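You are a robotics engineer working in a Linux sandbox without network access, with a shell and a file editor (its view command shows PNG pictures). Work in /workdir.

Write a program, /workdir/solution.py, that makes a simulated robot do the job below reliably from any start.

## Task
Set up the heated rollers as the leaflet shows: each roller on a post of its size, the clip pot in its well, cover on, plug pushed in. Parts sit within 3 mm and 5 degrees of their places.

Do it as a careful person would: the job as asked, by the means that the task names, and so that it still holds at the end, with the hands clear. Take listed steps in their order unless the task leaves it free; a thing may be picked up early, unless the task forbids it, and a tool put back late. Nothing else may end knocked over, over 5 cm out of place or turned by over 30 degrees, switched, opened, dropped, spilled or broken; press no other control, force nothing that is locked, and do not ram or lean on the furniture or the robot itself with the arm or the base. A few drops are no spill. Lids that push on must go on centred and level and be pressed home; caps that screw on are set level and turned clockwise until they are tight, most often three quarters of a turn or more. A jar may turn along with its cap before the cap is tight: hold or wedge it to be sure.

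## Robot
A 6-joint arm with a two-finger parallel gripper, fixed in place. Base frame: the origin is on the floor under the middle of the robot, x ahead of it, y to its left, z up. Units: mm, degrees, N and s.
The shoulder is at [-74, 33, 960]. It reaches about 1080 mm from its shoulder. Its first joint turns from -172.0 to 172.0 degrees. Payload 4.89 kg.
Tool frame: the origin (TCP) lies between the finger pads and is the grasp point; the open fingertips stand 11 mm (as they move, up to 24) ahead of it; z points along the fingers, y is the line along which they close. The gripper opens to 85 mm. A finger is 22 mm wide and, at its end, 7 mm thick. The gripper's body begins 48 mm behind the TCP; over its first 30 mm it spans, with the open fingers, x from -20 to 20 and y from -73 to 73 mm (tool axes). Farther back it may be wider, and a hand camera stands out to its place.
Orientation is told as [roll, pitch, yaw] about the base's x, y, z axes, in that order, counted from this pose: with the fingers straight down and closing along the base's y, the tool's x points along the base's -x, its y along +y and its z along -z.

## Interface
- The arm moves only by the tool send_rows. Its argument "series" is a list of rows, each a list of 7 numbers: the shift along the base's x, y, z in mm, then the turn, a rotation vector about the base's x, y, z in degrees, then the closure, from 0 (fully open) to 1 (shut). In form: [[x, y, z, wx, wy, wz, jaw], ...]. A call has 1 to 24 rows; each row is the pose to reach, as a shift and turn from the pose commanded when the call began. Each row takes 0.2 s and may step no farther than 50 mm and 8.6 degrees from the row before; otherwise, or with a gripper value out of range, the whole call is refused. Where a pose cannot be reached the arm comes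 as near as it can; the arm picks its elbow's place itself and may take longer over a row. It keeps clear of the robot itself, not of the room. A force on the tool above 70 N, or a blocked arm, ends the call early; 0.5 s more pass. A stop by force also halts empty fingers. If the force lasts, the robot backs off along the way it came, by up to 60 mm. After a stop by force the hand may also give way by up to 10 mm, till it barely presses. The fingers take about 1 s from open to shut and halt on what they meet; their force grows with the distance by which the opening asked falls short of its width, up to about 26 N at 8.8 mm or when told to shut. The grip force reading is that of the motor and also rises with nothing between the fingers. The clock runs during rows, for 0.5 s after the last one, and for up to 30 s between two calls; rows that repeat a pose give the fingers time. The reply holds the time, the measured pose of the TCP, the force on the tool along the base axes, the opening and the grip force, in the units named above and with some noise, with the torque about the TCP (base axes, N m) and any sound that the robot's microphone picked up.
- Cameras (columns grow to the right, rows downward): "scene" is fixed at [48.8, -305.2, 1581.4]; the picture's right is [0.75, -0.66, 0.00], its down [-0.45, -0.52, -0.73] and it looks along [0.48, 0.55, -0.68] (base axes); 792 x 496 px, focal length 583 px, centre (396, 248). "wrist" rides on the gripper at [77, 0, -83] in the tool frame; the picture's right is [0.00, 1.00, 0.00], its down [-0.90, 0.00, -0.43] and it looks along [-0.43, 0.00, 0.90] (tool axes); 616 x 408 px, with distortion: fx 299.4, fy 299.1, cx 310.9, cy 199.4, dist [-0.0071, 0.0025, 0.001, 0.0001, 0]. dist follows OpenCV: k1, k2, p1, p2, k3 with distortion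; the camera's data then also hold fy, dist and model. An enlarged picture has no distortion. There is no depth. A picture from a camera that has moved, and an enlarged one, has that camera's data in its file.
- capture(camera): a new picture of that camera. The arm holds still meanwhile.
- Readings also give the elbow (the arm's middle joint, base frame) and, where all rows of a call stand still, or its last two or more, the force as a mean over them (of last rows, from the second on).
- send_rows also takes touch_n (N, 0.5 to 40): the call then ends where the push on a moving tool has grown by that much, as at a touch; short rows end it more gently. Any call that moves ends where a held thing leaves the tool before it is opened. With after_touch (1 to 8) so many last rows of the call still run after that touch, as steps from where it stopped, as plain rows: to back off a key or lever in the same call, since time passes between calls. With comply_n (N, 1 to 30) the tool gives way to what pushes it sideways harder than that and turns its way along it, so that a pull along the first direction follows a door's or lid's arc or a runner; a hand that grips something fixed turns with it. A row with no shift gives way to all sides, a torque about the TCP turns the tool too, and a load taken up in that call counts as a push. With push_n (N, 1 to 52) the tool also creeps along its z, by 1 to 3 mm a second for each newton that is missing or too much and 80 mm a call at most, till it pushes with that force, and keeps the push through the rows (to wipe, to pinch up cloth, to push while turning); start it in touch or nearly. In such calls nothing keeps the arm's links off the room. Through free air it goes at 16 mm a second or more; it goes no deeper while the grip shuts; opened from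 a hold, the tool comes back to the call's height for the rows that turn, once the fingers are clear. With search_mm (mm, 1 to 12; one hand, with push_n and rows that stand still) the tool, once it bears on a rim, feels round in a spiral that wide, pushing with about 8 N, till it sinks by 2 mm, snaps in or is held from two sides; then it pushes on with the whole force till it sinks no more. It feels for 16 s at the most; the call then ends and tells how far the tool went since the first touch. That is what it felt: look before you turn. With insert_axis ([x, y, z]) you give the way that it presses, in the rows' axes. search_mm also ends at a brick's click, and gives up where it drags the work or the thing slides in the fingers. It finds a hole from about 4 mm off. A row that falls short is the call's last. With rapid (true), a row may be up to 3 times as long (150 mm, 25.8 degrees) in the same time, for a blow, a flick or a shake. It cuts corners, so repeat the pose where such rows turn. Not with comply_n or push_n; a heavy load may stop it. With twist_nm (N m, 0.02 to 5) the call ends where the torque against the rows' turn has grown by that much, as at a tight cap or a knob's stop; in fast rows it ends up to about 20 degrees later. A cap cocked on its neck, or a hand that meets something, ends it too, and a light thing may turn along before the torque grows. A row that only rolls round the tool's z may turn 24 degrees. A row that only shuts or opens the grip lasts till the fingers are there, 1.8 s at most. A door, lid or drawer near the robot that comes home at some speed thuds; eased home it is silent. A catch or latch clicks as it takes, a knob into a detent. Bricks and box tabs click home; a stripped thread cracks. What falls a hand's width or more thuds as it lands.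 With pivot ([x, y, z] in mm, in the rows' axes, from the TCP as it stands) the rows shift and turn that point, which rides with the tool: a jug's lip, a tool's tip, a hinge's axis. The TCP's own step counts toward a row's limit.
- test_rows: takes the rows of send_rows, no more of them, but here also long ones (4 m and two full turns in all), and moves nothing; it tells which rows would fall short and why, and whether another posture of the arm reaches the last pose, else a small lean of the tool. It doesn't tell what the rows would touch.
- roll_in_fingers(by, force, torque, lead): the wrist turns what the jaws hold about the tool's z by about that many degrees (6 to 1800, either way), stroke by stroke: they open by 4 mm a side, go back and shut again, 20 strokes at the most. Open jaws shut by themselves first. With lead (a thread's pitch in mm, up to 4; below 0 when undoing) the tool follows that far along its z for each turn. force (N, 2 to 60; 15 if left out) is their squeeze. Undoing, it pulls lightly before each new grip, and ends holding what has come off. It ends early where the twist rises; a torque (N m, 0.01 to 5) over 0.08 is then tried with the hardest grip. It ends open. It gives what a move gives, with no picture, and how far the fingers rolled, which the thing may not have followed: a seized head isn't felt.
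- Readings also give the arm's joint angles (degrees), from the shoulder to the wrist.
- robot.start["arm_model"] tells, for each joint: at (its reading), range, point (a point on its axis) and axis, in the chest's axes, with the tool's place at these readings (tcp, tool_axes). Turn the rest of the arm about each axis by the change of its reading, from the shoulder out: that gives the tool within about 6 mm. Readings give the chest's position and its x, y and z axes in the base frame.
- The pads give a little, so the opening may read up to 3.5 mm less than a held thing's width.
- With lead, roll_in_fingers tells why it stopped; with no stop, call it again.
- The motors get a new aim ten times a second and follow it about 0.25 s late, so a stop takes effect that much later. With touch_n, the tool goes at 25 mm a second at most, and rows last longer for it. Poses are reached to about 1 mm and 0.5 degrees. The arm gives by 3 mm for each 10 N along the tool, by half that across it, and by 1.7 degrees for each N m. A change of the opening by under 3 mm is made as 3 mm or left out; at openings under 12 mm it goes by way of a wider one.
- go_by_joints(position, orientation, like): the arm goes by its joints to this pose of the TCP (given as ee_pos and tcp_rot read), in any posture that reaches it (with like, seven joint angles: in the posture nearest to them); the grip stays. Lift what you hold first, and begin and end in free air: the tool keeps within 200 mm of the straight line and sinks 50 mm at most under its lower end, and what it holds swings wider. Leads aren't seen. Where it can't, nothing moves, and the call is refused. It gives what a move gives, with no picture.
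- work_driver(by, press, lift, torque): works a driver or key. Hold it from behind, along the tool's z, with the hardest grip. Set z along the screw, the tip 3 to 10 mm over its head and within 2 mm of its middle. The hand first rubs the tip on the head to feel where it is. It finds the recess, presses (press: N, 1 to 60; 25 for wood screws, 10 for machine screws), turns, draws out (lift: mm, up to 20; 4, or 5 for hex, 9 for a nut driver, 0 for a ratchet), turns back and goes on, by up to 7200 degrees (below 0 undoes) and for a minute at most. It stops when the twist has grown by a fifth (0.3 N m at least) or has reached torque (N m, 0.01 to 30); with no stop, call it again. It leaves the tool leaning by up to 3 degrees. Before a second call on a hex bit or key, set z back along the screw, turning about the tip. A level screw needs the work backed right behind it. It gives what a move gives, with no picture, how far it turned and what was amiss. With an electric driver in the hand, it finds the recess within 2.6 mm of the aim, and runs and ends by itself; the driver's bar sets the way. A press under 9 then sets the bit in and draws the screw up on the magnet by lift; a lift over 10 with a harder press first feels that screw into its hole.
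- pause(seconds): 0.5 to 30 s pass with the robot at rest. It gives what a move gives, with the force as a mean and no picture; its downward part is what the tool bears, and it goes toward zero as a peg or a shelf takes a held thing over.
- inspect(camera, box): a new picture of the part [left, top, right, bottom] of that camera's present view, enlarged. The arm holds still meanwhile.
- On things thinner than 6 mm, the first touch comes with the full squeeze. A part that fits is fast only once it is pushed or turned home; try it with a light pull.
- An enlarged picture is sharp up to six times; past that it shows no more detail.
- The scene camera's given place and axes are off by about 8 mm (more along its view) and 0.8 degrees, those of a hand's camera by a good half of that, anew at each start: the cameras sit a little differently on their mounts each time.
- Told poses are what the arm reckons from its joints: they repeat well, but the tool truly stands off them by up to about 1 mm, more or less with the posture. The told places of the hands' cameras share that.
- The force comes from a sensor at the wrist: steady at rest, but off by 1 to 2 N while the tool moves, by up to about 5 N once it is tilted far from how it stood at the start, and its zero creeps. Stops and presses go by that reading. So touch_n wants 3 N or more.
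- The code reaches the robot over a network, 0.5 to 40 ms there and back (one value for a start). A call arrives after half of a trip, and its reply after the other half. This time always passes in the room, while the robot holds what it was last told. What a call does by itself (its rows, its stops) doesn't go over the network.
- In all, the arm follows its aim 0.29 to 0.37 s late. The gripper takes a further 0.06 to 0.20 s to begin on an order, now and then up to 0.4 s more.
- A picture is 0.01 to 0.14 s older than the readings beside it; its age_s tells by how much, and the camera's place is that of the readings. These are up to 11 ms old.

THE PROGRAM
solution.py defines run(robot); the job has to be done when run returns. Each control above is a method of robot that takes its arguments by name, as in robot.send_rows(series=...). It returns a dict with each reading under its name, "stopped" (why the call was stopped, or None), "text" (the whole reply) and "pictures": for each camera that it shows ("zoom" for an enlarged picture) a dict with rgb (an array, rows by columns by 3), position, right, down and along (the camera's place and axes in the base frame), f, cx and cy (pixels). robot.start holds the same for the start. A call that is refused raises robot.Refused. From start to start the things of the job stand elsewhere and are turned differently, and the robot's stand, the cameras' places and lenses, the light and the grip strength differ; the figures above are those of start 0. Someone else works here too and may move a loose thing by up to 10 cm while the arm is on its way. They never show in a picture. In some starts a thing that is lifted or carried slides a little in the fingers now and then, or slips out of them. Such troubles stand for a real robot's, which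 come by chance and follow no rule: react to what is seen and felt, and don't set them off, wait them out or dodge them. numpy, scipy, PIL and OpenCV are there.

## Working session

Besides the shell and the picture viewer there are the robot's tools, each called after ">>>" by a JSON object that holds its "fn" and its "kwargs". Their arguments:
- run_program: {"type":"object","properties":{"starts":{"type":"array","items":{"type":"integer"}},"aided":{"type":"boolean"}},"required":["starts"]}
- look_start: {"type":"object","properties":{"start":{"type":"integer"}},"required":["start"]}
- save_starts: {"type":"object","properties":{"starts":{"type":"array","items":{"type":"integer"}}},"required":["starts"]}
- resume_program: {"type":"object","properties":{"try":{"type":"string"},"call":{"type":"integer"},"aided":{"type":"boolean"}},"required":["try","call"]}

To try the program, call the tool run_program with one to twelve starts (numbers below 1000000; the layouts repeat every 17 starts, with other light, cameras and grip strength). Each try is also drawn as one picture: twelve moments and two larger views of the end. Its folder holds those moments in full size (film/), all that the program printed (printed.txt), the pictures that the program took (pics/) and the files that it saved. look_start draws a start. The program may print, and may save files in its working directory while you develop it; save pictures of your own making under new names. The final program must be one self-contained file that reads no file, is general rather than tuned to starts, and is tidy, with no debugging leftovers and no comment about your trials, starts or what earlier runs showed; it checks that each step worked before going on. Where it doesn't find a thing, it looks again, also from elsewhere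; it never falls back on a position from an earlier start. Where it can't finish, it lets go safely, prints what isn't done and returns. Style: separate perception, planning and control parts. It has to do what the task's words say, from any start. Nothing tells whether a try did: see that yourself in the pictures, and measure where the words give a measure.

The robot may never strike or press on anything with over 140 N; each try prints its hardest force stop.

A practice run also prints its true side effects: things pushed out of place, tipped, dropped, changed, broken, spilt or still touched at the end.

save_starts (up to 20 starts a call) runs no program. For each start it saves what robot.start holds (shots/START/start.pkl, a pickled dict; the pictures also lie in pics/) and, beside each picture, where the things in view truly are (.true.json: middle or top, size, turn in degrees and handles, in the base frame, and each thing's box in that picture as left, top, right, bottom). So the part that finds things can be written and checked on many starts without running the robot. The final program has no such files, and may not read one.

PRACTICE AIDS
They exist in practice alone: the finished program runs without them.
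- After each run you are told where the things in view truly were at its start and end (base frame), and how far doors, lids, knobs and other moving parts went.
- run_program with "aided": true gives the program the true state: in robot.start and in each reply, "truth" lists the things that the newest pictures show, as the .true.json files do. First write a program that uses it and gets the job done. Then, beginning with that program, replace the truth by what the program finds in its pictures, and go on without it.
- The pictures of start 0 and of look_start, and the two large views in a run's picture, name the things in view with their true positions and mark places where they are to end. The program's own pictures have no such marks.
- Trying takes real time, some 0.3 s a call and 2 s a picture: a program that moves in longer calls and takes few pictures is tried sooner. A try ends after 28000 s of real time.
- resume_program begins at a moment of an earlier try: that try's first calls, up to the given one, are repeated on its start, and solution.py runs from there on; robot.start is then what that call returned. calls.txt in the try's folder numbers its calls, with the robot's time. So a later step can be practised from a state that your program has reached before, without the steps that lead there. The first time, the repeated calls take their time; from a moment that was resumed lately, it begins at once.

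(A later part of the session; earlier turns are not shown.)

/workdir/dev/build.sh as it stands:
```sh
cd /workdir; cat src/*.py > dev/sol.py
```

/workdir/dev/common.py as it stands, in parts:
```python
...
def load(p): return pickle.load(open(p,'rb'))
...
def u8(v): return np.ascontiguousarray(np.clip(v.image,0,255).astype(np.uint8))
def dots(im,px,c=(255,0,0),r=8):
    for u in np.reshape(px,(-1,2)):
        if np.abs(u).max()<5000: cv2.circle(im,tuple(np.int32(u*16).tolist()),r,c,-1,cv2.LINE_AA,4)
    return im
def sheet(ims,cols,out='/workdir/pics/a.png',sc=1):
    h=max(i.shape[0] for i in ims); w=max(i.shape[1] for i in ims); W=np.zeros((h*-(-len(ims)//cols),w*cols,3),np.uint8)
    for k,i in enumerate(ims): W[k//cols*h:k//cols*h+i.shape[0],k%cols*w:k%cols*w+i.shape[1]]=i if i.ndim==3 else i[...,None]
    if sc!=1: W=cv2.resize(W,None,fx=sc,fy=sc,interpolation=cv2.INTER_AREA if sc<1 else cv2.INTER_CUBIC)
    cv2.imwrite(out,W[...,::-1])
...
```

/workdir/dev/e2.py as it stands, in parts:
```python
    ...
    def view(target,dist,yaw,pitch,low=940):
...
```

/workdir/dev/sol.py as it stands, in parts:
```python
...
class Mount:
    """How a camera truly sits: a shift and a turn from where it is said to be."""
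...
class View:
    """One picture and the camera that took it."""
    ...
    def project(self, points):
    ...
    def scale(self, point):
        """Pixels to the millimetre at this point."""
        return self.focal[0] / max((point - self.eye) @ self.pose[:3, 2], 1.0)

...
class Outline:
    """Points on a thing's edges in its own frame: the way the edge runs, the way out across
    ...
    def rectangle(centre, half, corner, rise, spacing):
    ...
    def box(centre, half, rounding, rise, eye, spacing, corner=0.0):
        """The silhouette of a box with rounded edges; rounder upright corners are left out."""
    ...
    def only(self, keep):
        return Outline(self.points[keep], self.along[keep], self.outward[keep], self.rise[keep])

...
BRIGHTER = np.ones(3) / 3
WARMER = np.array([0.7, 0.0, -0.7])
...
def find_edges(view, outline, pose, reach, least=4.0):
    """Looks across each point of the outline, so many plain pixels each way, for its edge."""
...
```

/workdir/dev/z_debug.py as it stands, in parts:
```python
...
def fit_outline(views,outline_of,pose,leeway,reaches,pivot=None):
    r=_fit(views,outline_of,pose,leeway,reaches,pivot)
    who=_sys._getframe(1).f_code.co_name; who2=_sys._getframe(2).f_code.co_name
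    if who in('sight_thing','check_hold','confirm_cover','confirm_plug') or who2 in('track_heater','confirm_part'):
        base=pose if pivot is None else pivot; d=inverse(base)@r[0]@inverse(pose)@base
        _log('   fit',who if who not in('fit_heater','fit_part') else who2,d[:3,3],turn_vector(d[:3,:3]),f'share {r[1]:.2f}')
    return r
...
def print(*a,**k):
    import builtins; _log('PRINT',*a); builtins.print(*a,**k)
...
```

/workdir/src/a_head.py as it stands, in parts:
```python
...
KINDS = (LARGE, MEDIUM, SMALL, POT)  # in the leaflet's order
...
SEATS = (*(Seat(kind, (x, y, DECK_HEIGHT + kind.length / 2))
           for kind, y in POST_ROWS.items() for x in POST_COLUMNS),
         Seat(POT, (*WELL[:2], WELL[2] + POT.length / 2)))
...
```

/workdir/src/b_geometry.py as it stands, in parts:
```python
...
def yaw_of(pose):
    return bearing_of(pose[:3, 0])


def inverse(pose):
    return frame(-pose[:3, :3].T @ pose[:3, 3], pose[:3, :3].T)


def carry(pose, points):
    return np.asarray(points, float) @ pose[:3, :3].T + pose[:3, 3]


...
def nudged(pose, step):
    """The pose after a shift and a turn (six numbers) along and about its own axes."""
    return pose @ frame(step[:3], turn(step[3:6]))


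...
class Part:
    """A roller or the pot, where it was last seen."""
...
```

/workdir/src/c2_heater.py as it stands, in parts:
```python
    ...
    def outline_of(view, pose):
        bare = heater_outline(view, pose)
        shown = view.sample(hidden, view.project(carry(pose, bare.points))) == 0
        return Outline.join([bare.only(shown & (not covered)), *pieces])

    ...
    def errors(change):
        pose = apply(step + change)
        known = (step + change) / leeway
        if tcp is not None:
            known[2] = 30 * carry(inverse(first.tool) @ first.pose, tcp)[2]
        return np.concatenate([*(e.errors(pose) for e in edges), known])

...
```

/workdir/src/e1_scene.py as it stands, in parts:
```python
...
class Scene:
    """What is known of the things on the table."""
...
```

```bash
cd /workdir && cat >> dev/common.py <<'EOF'
def run(name): 
    D=load(f'/workdir/runs/{name}/data.pkl')
    for s in D['shots']:
        if 'rgb' not in s: s['rgb']=cv2.imdecode(np.frombuffer(s['jpg'],np.uint8),1)
    return D['shots']
def V(s):
    m=Mount(); m.error=s['mount'].copy()
    return View(s,Mount()) if s['cam']=='scene' else View(s,m,s['tool'],s['opening'])
def scene_of(s):
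    sc=Scene(**s['scene']); sc.loose=[Part(KINDS[k],p) for k,p in s['loose']]; sc.taken=[SEATS[i] for i in s['taken']]; return sc
def draw(v,outline_of,pose,im=None,c=(255,0,0),r=8):
    im=u8(v) if im is None else im
    return dots(im,v.project(carry(pose,outline_of(v,pose).points)),c,r)
EOF
cat > dev/show.py <<'EOF'
import sys,pickle,os,cv2,numpy as np
S=pickle.load(open(f'/workdir/runs/{sys.argv[1]}/data.pkl','rb'))['shots']; cols=int(sys.argv[2]); sc=float(os.environ.get('SC',1))
ims=[]
for i in map(int,sys.argv[3:]):
    im=cv2.imdecode(np.frombuffer(S[i]['jpg'],np.uint8),1)
    im=cv2.resize(im,None,fx=sc,fy=sc,interpolation=cv2.INTER_AREA if sc<1 else cv2.INTER_CUBIC)
    cv2.putText(im,f"{i} {S[i]['tag']}",(3,12),0,0.4,(255,0,0),1); ims.append(im)
h=max(i.shape[0] for i in ims); w=max(i.shape[1] for i in ims); W=np.zeros((h*-(-len(ims)//cols),w*cols,3),np.uint8)
for k,i in enumerate(ims): W[k//cols*h:k//cols*h+i.shape[0],k%cols*w:k%cols*w+i.shape[1]]=i
cv2.imwrite('/workdir/pics/a.png',W[...,::-1])
EOF
python3 dev/show.py 010_start1 2 54 55 57 58; grep -n -B8 -A12 "PRINT" runs/010_start15/log.txt | grep -v "^[0-9]*-[ 0-9.]*      [lmsc]" | head -110 | cut -c1-190
```

```text
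23-  33.9 #8 sight_part
24-  33.9    sighted [-0.1 -0.8  0. ] 0.71 err[-0.1 -0.8  1.3] ttilt 0
25-  33.9 TAKE large roller [-272.9  -60.    39. ] home [55.2 46.3 89. ] slant 0 tilt 0 cost 0.4
26-  39.3    send 16 {'touch_n': 6.0}  F [-0.5  0.1  0.8] [-273.1  -59.9   66. ] 
27-  42.0    took 38.0
28-  45.2 #9 line_up
29-  45.2    fit check_hold [ 3.9 -0.4 -5.2] [-0.  -1.4 -0. ] share 0.37
30:  45.2 PRINT Looking again: the large roller has shifted in the fingers.
31-  53.5    send 21 {'touch_n': 4.0} stopped in row 21: the force on the tool changed by as much  F [0.9 1.1 0.6] [-273.2  -59.9   66.5] 
32-  53.5    release, off [ 157.1 -307.3   49.5] [ -0.1  -0.1 -44.9]
33-  59.2 #10 review_heater
34-  59.2    fit track_heater [0.4 0.  0. ] [ 0.   0.  -0.1] share 0.79
35-  60.6 #11 survey
36-  63.3 #12 survey
37-  67.8 #13 survey
38-  67.8 survey: taken 0 missing [0, 0, 0, 0] mat [-314.1   42.6    0. ] leaf [-48.4 260.7   0. ] H [605.1 359.9 741.3] -90.09 mount [-3.9 -0.8  7.4 -0.1 -0.4 -0.1]
--
70- 103.1    fit check_hold [ 2.4 -0.5 -1.5] [-0.1 -0.1 -0. ] share 0.86
71- 103.1    fit track_heater [-0.3 -0.1  0. ] [0. 0. 0.] share 0.88
72- 107.7    send 13 {'touch_n': 7.0} stopped in row 13: the force on the tool changed by as much  F [ 0.2 -0.4  1.3] [  0.3  48.2 115.8] 
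73- 107.7    release, off [ 0.4  0.1 -1.3] [ 0.2 -0.1  0. ]
74- 109.9 #19 confirm_part
75- 109.9    fit confirm_part [-0.   0.2  0.6] [ 0.2  0.3 -0. ] share 0.68
76- 112.6 #20 sight_part
77- 112.6    verdict no small roller [-300.9  155.9   54.9]
78: 112.6 PRINT Looking again: things about the part were moved.
79- 116.7 #21 review_heater
80- 116.7    fit track_heater [ 0.5 -0.   0. ] [ 0.   0.  -0.1] share 0.87
81- 119.2 #22 survey
82- 121.9 #23 survey
83- 128.5 #24 survey
84- 128.5 survey: taken 2 missing [0, 0, 0, 0] mat [-314.3   43.3    0. ] leaf [-48.4 261.    0. ] H [604.9 359.6 741.3] -90.02 mount [-3.9 -0.8  7.4 -0.1 -0.4 -0.1]
--
299- 543.6    fit track_heater [-0.8 -0.9  0. ] [ 0.   0.  -0.3] share 0.67
300- 548.0    send 13 {'touch_n': 7.0} stopped in row 13: the force on the tool changed by as much  F [-0.2  0.2  1. ] [107.6  -0.1 105.7] 
301- 548.0    release, off [-0.2 -0.3 -1.5] [-0.2  0.2 -0.1]
302- 550.5 #70 confirm_part
303- 550.5    fit confirm_part [ 0.2 -0.2  0.1] [ 0.2  0.2 -0. ] share 0.78
304- 554.4 #71 review_heater
305- 554.4    fit track_heater [-0.   0.9  0. ] [ 0.  0. -0.] share 0.80
306- 554.4    verdict no clip pot [109.   0.  80.]
307: 554.4 PRINT Looking again: a part has left its place.
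308- 555.6 #72 review_heater
309- 555.6    fit track_heater [ 0.2 -0.2  0. ] [0. 0. 0.] share 0.86
310- 556.9 #73 survey
311- 559.6 #74 survey
312- 564.2 #75 survey
313- 568.8 #76 survey
314- 571.5 #77 survey
315- 577.9 #78 survey
316- 581.5 #79 survey
317- 584.3 #80 survey
318- 588.8 #81 survey
319- 593.2 #82 survey
--
333- 638.1 #93 survey
334- 638.1 survey: taken 11 missing [0, 0, 0, 0] mat [-313.6   43.5    0. ] leaf [-47.2 260.8   0. ] H [605.2 360.3 741.3] -89.92 mount [-3.9 -0.8  7.4 -0.1 -0.4 -0.1]
337- 647.8 #94 examine
338- 650.7 #95 examine
339- 650.7 examined medium roller [54.6 -2.3 89. ] axis [ 0.  0. -1.] 180 0.53 505 moved [0.7 0.5 0. ] err[ 1.  -0.3  1.3] ttilt 0
340- 658.3 #96 sight_part
341: 658.3 PRINT Looking again: a medium roller is not where it was seen.
342- 661.9 #97 review_heater
343- 661.9    fit track_heater [-0.1  0.   0. ] [ 0.  0. -0.] share 0.69
344- 663.5 #98 survey
345- 666.2 #99 survey
346- 670.7 #100 survey
347- 670.7    verdict no clip pot [109.   0.  80.]
348- 675.6 #101 survey
349- 678.4 #102 survey
350- 684.7 #103 survey
351- 688.4 #104 survey
352- 691.1 #105 survey
353- 695.6 #106 survey
--
365- 732.8    verdict no medium roller [55.2 -2.7 89. ]
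366- 737.7 #116 survey
367- 740.4 #117 survey
368- 744.9 #118 survey
369- 744.9 survey: taken 11 missing [0, 0, 0, 0] mat [-313.5   43.4    0. ] leaf [-47.3 260.7   0. ] H [605.2 360.4 741.3] -89.94 mount [-3.9 -0.8  7.4 -0.1 -0.4 -0.1]
372- 752.0 #119 sight_part
373: 752.0 PRINT Looking again: a medium roller is not where it was seen.
374- 755.8 #120 review_heater
375- 755.8    fit track_heater [0.4 0.3 0. ] [ 0.   0.  -0.1] share 0.73
376- 757.1 #121 survey
377- 759.9 #122 survey
378- 764.4 #123 survey
379- 764.4    verdict no clip pot [109.   0.  80.]
380- 764.4 survey: taken 12 missing [0, 0, 0, 0] mat [-313.9   42.7    0. ] leaf [-47.9 260.4   0. ] H [605.5 360.  741.3] -90.01 mount [-3.9 -0.8  7.4 -0.1 -0.4 -0.1]
382- 774.5 #124 examine
383- 777.6 #125 examine
384- 777.6 examined clip pot [117.7   5.8  80. ] axis [-0.3 -0.3  0.9] 26 0.37 357 moved [0. 0. 0.] err[ 6.3 -9.6  1.3] ttilt 0
385- 781.5 #126 review_heater
386- 781.5    fit track_heater [-0.2 -0.1 -0. ] [0.  0.  0.1] share 0.85
387- 781.5    verdict no clip pot [109.  -0.  80.]
388: 781.5 PRINT Looking again: a part has left its place.
389- 782.7 #127 review_heater
390- 782.7    fit track_heater [-0.  -0.2 -0. ] [ 0.  0. -0.] share 0.83
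391- 784.0 #128 survey
392- 786.8 #129 survey
393- 791.3 #130 survey
394- 796.0 #131 survey
395- 798.7 #132 survey
396- 805.1 #133 survey
397- 805.1    verdict no large roller [55.2 46.3 89. ]
398- 808.8 #134 survey
399- 811.5 #135 survey
400- 816.0 #136 survey
--
412- 853.6    verdict no medium roller [-56.8  -2.7  89. ]
```

View /workdir/pics/a.png

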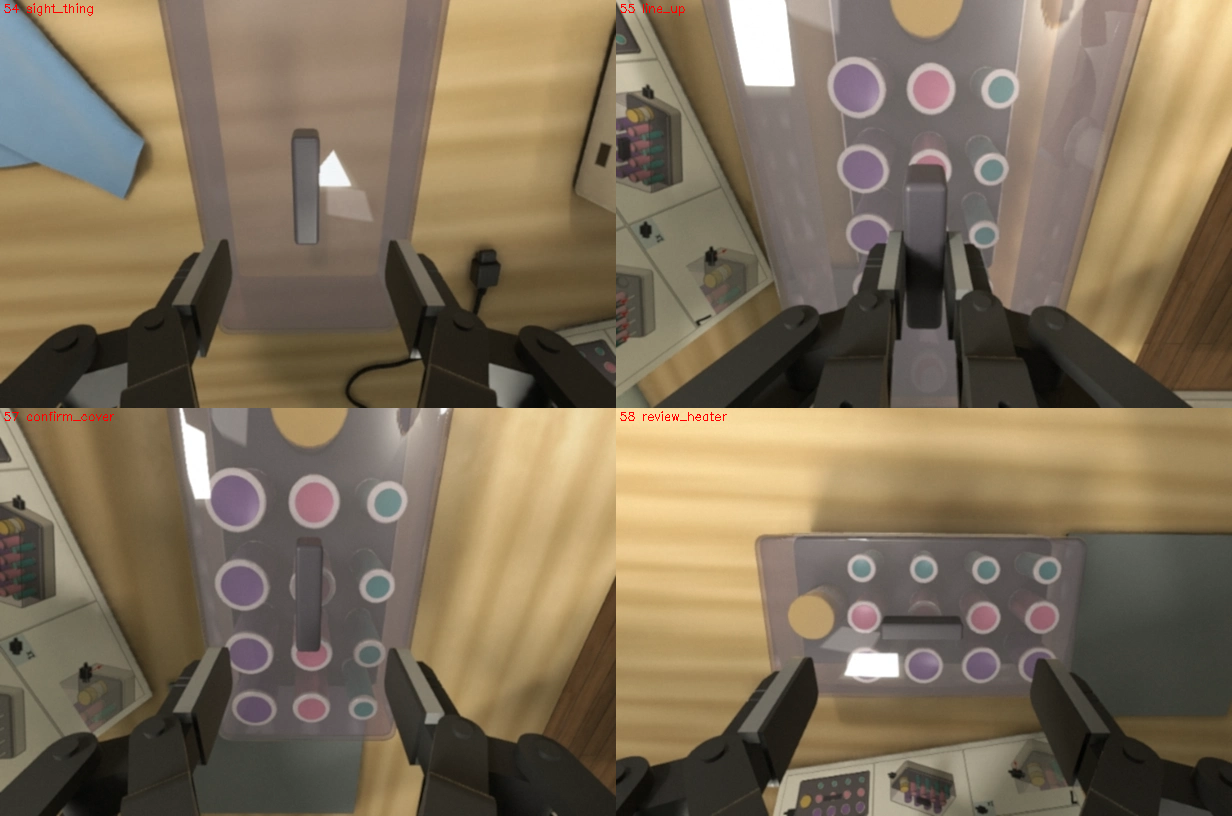

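```bash
cd /workdir && cat > dev/t1.py <<'EOF'
from common import *
S=run('010_start1')
for i in (54,57,58):
    print([t for t in S[i]['truth'] if 'cover' in t['name']])
ims=[]
for i in (53,54,55,57,58,59):
    s=S[i]; v=V(s); sc=scene_of(s)
    pose=sc.loose_cover if i<55 else (v.tool@inverse(s['held'][1]) if s['held'] else sc.cover_seat)
    if i==54: pose=nudged(pose,(2,0.3,0,0,0,1))
    im=draw(v,cover_outline,pose,r=6)
    c=v.project(carry(pose,Z*90)).astype(int); x0=int(np.clip(c[0]-150,0,316)); y0=int(np.clip(c[1]-100,0,208))
    ims.append(im[y0:y0+200,x0:x0+300])
sheet(ims,3,sc=2)
EOF
cd dev && python3 t1.py
```

```text
[{'name': 'roller cover', 'centre': [605.0, -380.0, 791.0], 'size': [290.0, 156.0, 103.0], 'yaw': -7.0, 'tilt': 0, 'foot_top_z': [740.0, 843.0], 'handles': [[605.0, -380.0, 832.0]]}]
[{'name': 'roller cover', 'centre': [605.0, 9.0, 841.0], 'size': [290.0, 156.0, 103.0], 'yaw': 90.0, 'tilt': 0, 'foot_top_z': [790.0, 893.0], 'handles': [[605.0, 9.0, 882.0]]}]
[{'name': 'roller cover', 'centre': [605.0, 9.0, 841.0], 'size': [290.0, 156.0, 103.0], 'yaw': 90.0, 'tilt': 0, 'foot_top_z': [790.0, 893.0], 'handles': [[605.0, 9.0, 882.0]]}]
```

View /workdir/pics/a.png

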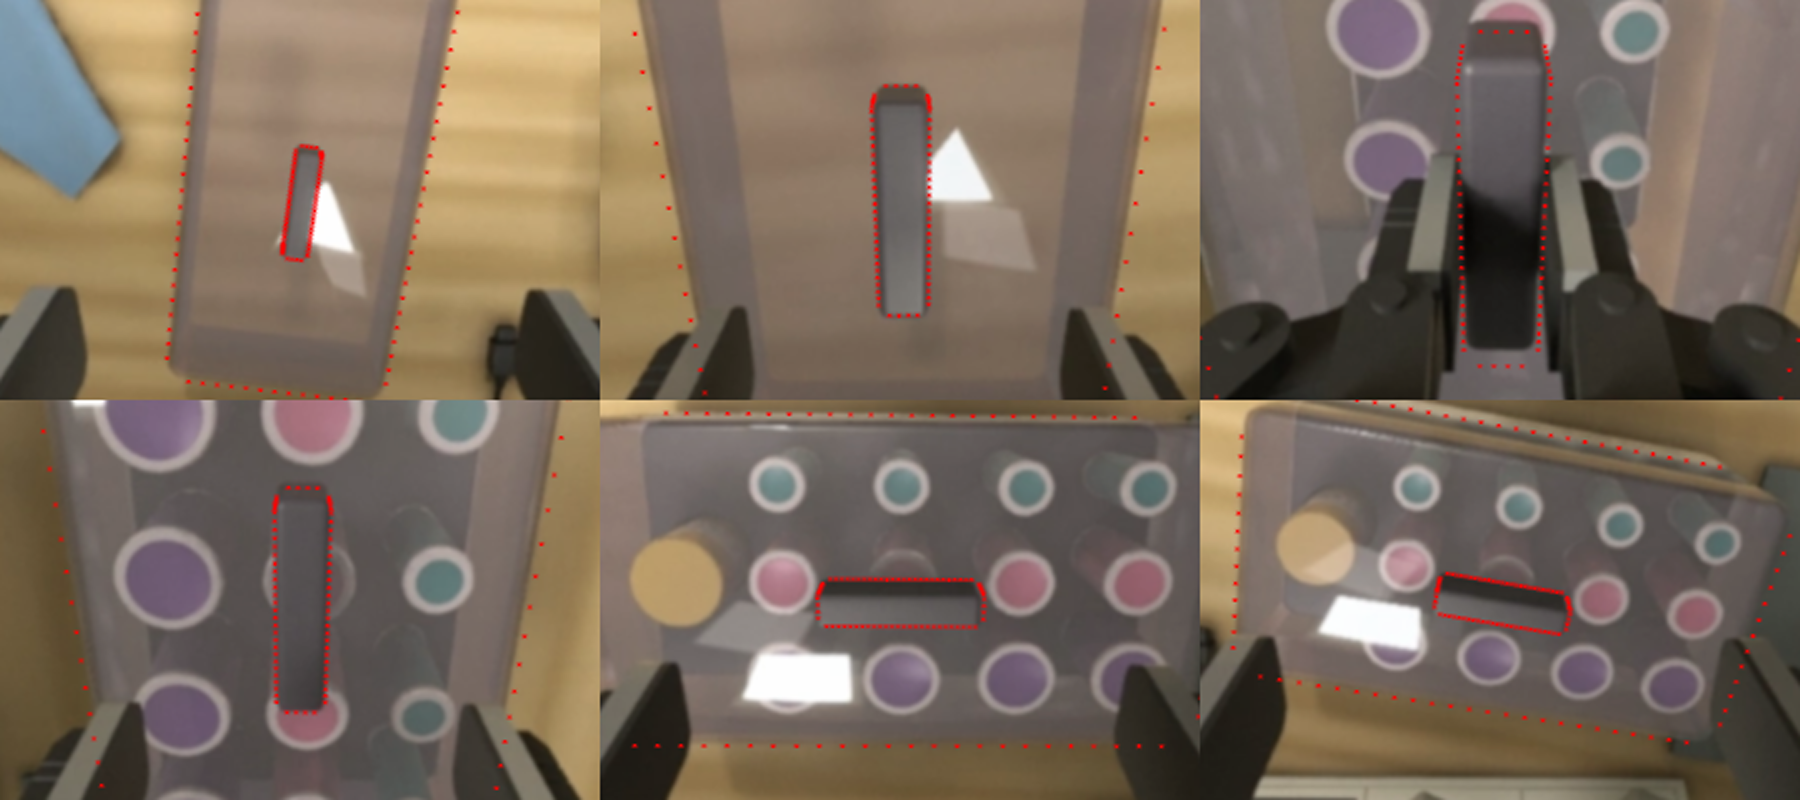

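```bash
cd /workdir && cat > dev/t1.py <<'EOF'
from common import *
S=run('010_start1'); S5=run('010_start5')
ims=[]
for s,p in ((S[58],(-145,-78,70)),(S[59],(-145,-78,40)),(S[60],(145,-78,40)),(S5[59],(145,-78,70)),(S5[60],(-145,-78,40)),(S5[61],(145,-78,40))):
    v=V(s); sc=scene_of(s); pose=sc.cover_seat
    c=v.project(carry(pose,p)).astype(int); x0=int(np.clip(c[0]-50,0,516)); y0=int(np.clip(c[1]-40,0,328))
    im=cv2.resize(s['rgb'][y0:y0+80,x0:x0+100],None,fx=6,fy=6,interpolation=cv2.INTER_CUBIC)
    for z,col in((0,(0,255,0)),(81,(255,0,0))):
        o=Outline.rectangle(Z*z,(145,78),0,BRIGHTER,6)
        dots(im,(v.project(carry(pose,o.points))-(x0,y0)+0.5)*6-0.5,col,20)
    ims.append(im)
sheet(ims,3)
EOF
cd dev && python3 t1.py
```

```text
(no output)
```

View /workdir/pics/a.png

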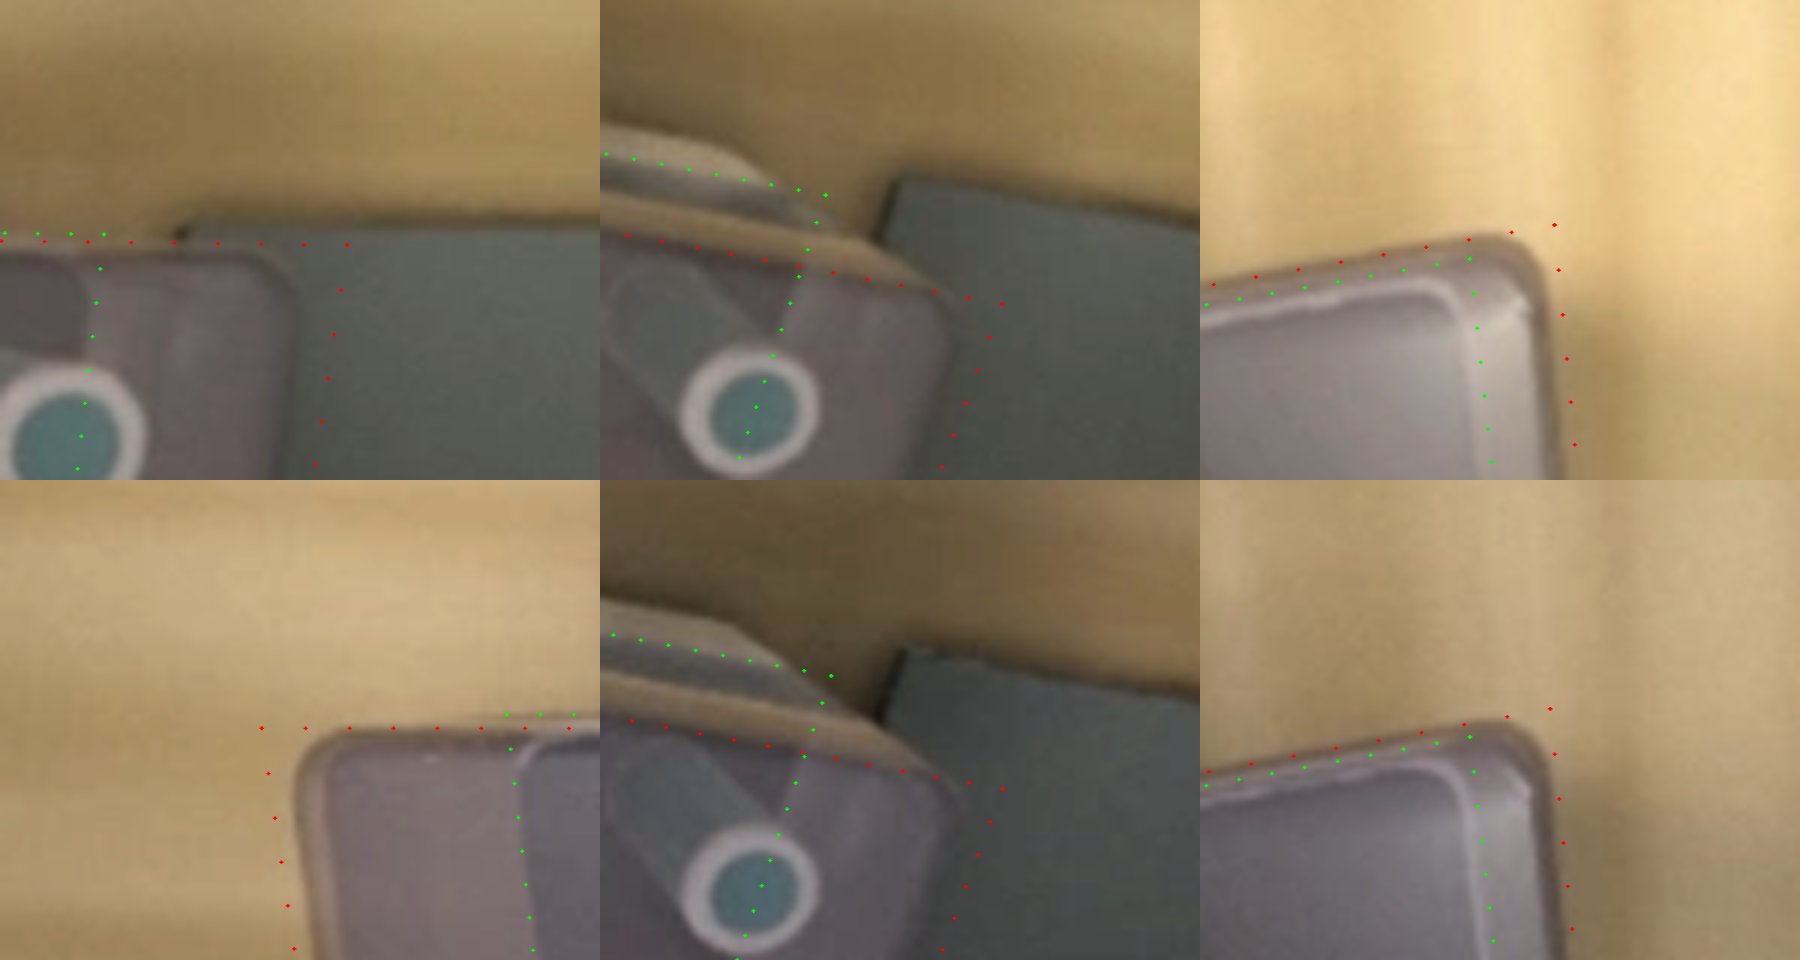

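```bash
cd /workdir && cat > dev/t1.py <<'EOF'
from common import *
from scipy.optimize import least_squares
data=[]
for name,loose,seated in (('010_start1',(4,53,54),(57,58,59,60,61)),('010_start5',(4,54,55),(58,59,60,61,62))):
    S=run(name)
    for grp,idx in (('l',loose),('s',seated)):
        vs=[]
        for i in idx:
            s=dict(S[i]); s['mount']=S[idx[-1]]['mount']; vs.append(V(s))
        sc=scene_of(S[idx[-1]]); pose=sc.loose_cover if grp=='l' else sc.cover_seat
        p2,sh=fit_outline(vs,handle_outline,pose,(5,5,3,0,0,3),(5,3,2,1.5)); print(name,grp,(inverse(pose)@p2)[:3,3],yaw_of(inverse(pose)@p2),sh, p2[2,3]-sc.table)
        p2,sh=fit_outline(vs,handle_outline,pose,(5,5,0,0,0,3),(5,3,2,1.5))
        data.append((vs,p2))
def shell(view,pose,hx,hy,h,r):
    return Outline.box(Z*(h/2-10),(hx,hy,h/2+10),r,WARMER,carry(inverse(pose),view.eye),8.0,14.0)
for hx,hy,h,r in [(145,78,81,2),(145,78,81,6),(145,78,81,8),(145,78,81,10),(145,78,78,2),(145,78,76,2),(145,78,78,4),(144,77,81,6),(143,76,81,2),(145,78,81,12)]:
    out=[];n=0;hit=0
    for vs,p in data:
        for v in vs:
            o=shell(v,p,hx,hy,h,r); o=o.only(o.points[:,2]>40)
            e=find_edges(v,o,p,5); er=e.errors(p)
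            mm=er/np.array([v.scale(q) for q in carry(p,e.points)]) if len(er) else er
            for k in (0,1):
                m=(np.abs(e.points[:,k])>(140,70)[k])
                if m.sum()>4: out.append((k,np.median(mm[m])))
            n+=e.sought; hit+=(np.abs(er)<0.8).sum()
    out=np.array(out); print(hx,hy,h,r,[f"{np.median(out[out[:,0]==k,1]):.2f} sd {np.std(out[out[:,0]==k,1]):.2f}" for k in (0,1)],hit/n)
EOF
cd dev && python3 t1.py
```

```text
010_start1 l [ 1.26  0.23 -0.76] 0.9032455948477494 0.9305555555555556 -0.7594861443200216
010_start1 s [ 1.25 -0.04  0.57] 0.0027979075155036863 0.5944444444444444 50.073256891413735
010_start5 l [-1.04 -0.13 -1.9 ] -0.1477148371025838 0.9652777777777778 -1.9041272069767956
010_start5 s [ 1.1   0.12 -0.97] -0.38174563893960184 0.6027777777777777 48.526604636032744
145 78 81 2 ['1.66 sd 0.80', '1.96 sd 0.69'] 0.03151618398637138
145 78 81 6 ['1.33 sd 0.31', '0.99 sd 0.57'] 0.13961605584642234
145 78 81 8 ['0.92 sd 0.29', '0.56 sd 0.55'] 0.32687224669603526
145 78 81 10 ['0.43 sd 0.52', '0.30 sd 0.60'] 0.3738819320214669
145 78 78 2 ['1.20 sd 0.46', '1.09 sd 0.47'] 0.13898305084745763
145 78 76 2 ['0.62 sd 0.64', '0.69 sd 0.52'] 0.3268581081081081
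145 78 78 4 ['0.82 sd 0.45', '0.73 sd 0.50'] 0.30385288966725044
144 77 81 6 ['0.37 sd 0.36', '-0.03 sd 0.53'] 0.46283185840707963
143 76 81 2 ['0.66 sd 0.97', '0.04 sd 0.75'] 0.3987676056338028
145 78 81 12 ['-0.16 sd 0.77', '-0.06 sd 0.68'] 0.33611111111111114
```

```bash
cd /workdir && sed -n 1,22p runs/010_start15/log.txt | cut -c1-180; sed -n 38,52p runs/010_start15/log.txt | cut -c1-180; grep -n "PRINT\|verdict\|check_hold\|examined\|stray" runs/010_start15/log.txt | head -40 | cut -c1-180; python3 dev/show.py 010_start15 3 5 6 7 9 20 71
```

```text
   0.0 #0 heater_guesses
   2.4 #1 locate_heater
   5.9 #2 locate_heater
  12.0 #3 locate_heater
  16.0 #4 first_look
  19.5 #5 first_look
  22.2 #6 first_look
  28.6 #7 first_look
  28.6 survey: taken 0 missing [0, 0, 0, 0] mat [-313.6   43.3    0. ] leaf [-47.4 260.8   0. ] H [605.1 360.3 741.3] -89.96 mount [-3.9 -0.8  7.4 -0.1 -0.4 -0.1]
  28.6       large roller [-434.9   82.4   39. ] 0 0.77 1264 err[0.2 0.2 1.3] ttilt 0
  28.6       large roller [-273.8  -59.9   39. ] 0 0.70 1522 err[0.  0.1 1.3] ttilt 0
  28.6       large roller [-348.1   67.8   39. ] 0 0.71 1386 err[-0.3 -0.5  1.3] ttilt 0
  28.6       large roller [-278.     5.4   39. ] 0 0.68 1494 err[0.3 0.3 1.3] ttilt 0
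  28.6       medium roller [-415.7 -187.8   31. ] 0 0.79 1295 err[ 0.  -0.1  1.3] ttilt 0
  28.6       medium roller [-217.2   64.    39. ] 0 0.66 1409 err[-0.  -0.4  1.3] ttilt 0
  28.6       medium roller [-210.9    9.6   39. ] 0 0.66 1402 err[0.6 0.2 1.3] ttilt 0
  28.6       medium roller [-344.8    1.8   39. ] 0 0.76 1470 err[-0.3  0.1  1.3] ttilt 0
  28.6       small roller [-318.7  164.    39. ] 0 0.81 1230 err[ 0.9 -0.9  1.3] ttilt 0
  28.6       small roller [-281.6   71.6   39. ] 0 0.70 1424 err[ 0.6 -0.1  1.3] ttilt 0
  28.6       small roller [-218.8  -47.8   39. ] 0 0.65 1510 err[ 0.2 -1.   1.3] ttilt 0
  28.6       small roller [-340.7  -64.2   39. ] 0 0.72 1490 err[-0.3 -0.   1.3] ttilt 0
  28.6       clip pot [-205.5  176.3   38. ] 0 0.74 525 err[ 0.2 -0.1  1.3] ttilt 0
  67.8 survey: taken 0 missing [0, 0, 0, 0] mat [-314.1   42.6    0. ] leaf [-48.4 260.7   0. ] H [605.1 359.9 741.3] -90.09 mount [-3.9 -0.8  7.4 -0.1 -0.4 -0.1]
  67.8       large roller [-435.4   81.4   39. ] 0 0.77 1264 err[0.2 0.2 1.3] ttilt 0
  67.8       large roller [-348.7   67.    39. ] 0 0.71 1386 err[-0.3 -0.5  1.3] ttilt 0
  67.8       medium roller [-415.7 -188.7   31. ] 0 0.79 1295 err[ 0.  -0.1  1.3] ttilt 0
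  67.8       medium roller [-344.9    2.2   39. ] 0 0.76 1470 err[ 0.9 -0.2  1.3] ttilt 0
  67.8       small roller [-340.9  -64.7   39. ] 0 0.95 1490 err[-0.  -0.1  1.3] ttilt 0
  67.8       large roller [-280.9    5.9   39. ] 0 0.67 625 err[1.4 2.8 1.3] ttilt 0
  67.8       large roller [-277.1  -60.4   39. ] 0 0.73 611 err[0.2 2.1 1.3] ttilt 0
  67.8       medium roller [-219.8   64.5   39. ] 0 0.75 1103 err[1.  1.6 1.3] ttilt 0
  67.8       medium roller [-212.6    9.6   39. ] 0 0.77 679 err[1.1 1.5 1.3] ttilt 0
  67.8       small roller [-220.7  -48.7   39. ] 0 0.75 686 err[-0.3  0.7  1.3] ttilt 0
  67.8       small roller [-284.8   72.3   39. ] 0 0.61 328 err[1.9 2.5 1.3] ttilt 0
  67.8       small roller [-300.8  155.2   54.9] 4 0.40 201 err[ -7.2 -19.5  17.2] ttilt 0
  67.8       clip pot [-210.3  178.6   38. ] 0 0.69 501 err[3.1 3.9 1.3] ttilt 0
  72.6 #14 sight_part
29:  45.2    fit check_hold [ 3.9 -0.4 -5.2] [-0.  -1.4 -0. ] share 0.37
30:  45.2 PRINT Looking again: the large roller has shifted in the fingers.
58:  83.6    fit check_hold [ 1.6 -0.7 -0.8] [-0.2  0.3  0. ] share 0.83
70: 103.1    fit check_hold [ 2.4 -0.5 -1.5] [-0.1 -0.1 -0. ] share 0.86
77: 112.6    verdict no small roller [-300.9  155.9   54.9]
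78: 112.6 PRINT Looking again: things about the part were moved.
102: 144.2    fit check_hold [ 1.5 -0.3 -1.7] [ 0.1 -0.  -0. ] share 0.70
177: 334.8    fit check_hold [ 0.2 -0.2 -2.1] [ 0.1  0.  -0. ] share 0.80
189: 356.1    fit check_hold [ 0.4 -0.7 -1.3] [-0.2  0.1  0. ] share 0.89
201: 378.5    fit check_hold [ 0.8 -0.4 -1.1] [ 0.1  0.3 -0. ] share 0.79
213: 398.2    fit check_hold [ 0.8 -0.6 -1.2] [-0.1  0.2  0. ] share 0.83
225: 417.1    fit check_hold [ 0.7 -0.5 -1.9] [-0.1  0.1  0. ] share 0.82
228: 419.7    fit check_hold [ 0.2 -0.3 -0. ] [ 0.1  0.3 -0. ] share 0.86
240: 440.6    fit check_hold [ 0.4 -0.5 -0.8] [-0.  0. -0.] share 0.75
252: 460.5    fit check_hold [ 0.5 -0.6 -0.9] [-0.   0.1 -0. ] share 0.78
264: 480.3    fit check_hold [ 0.7 -0.8 -1.7] [-0.   0.3  0. ] share 0.76
283: 517.0    fit check_hold [ 0.7 -0.6 -1.9] [-0.1 -0.5  0. ] share 0.60
291: 529.6 examined clip pot [-205.7  177.8   38. ] axis [0. 0. 1.] 0 0.58 590 moved [0.9 0.9 0. ] err[1.  0.5 1.3] ttilt 0
298: 543.6    fit check_hold [ 0.5 -0.3 -1.7] [-0.  -1.1  0. ] share 0.80
306: 554.4    verdict no clip pot [109.   0.  80.]
307: 554.4 PRINT Looking again: a part has left its place.
322: 600.5    verdict no large roller [55.2 46.3 89. ]
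329: 626.0    verdict no medium roller [55.2 -2.7 89. ]
330: 626.0    verdict no medium roller [-56.8  -2.7  89. ]
339: 650.7 examined medium roller [54.6 -2.3 89. ] axis [ 0.  0. -1.] 180 0.53 505 moved [0.7 0.5 0. ] err[ 1.  -0.3  1.3] ttilt 0
341: 658.3 PRINT Looking again: a medium roller is not where it was seen.
347: 670.7    verdict no clip pot [109.   0.  80.]
357: 707.3    verdict no large roller [55.2 46.3 89. ]
364: 732.8    verdict no medium roller [-56.8  -2.7  89. ]
365: 732.8    verdict no medium roller [55.2 -2.7 89. ]
373: 752.0 PRINT Looking again: a medium roller is not where it was seen.
379: 764.4    verdict no clip pot [109.   0.  80.]
384: 777.6 examined clip pot [117.7   5.8  80. ] axis [-0.3 -0.3  0.9] 26 0.37 357 moved [0. 0. 0.] err[ 6.3 -9.6  1.3] ttilt 0
387: 781.5    verdict no clip pot [109.  -0.  80.]
388: 781.5 PRINT Looking again: a part has left its place.
397: 805.1    verdict no large roller [55.2 46.3 89. ]
404: 827.9    verdict no large roller [55.2 46.3 89. ]
411: 853.6    verdict no medium roller [55.2 -2.7 89. ]
412: 853.6    verdict no medium roller [-56.8  -2.7  89. ]
420: 870.6 PRINT Looking again: a medium roller is not where it was seen.
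```

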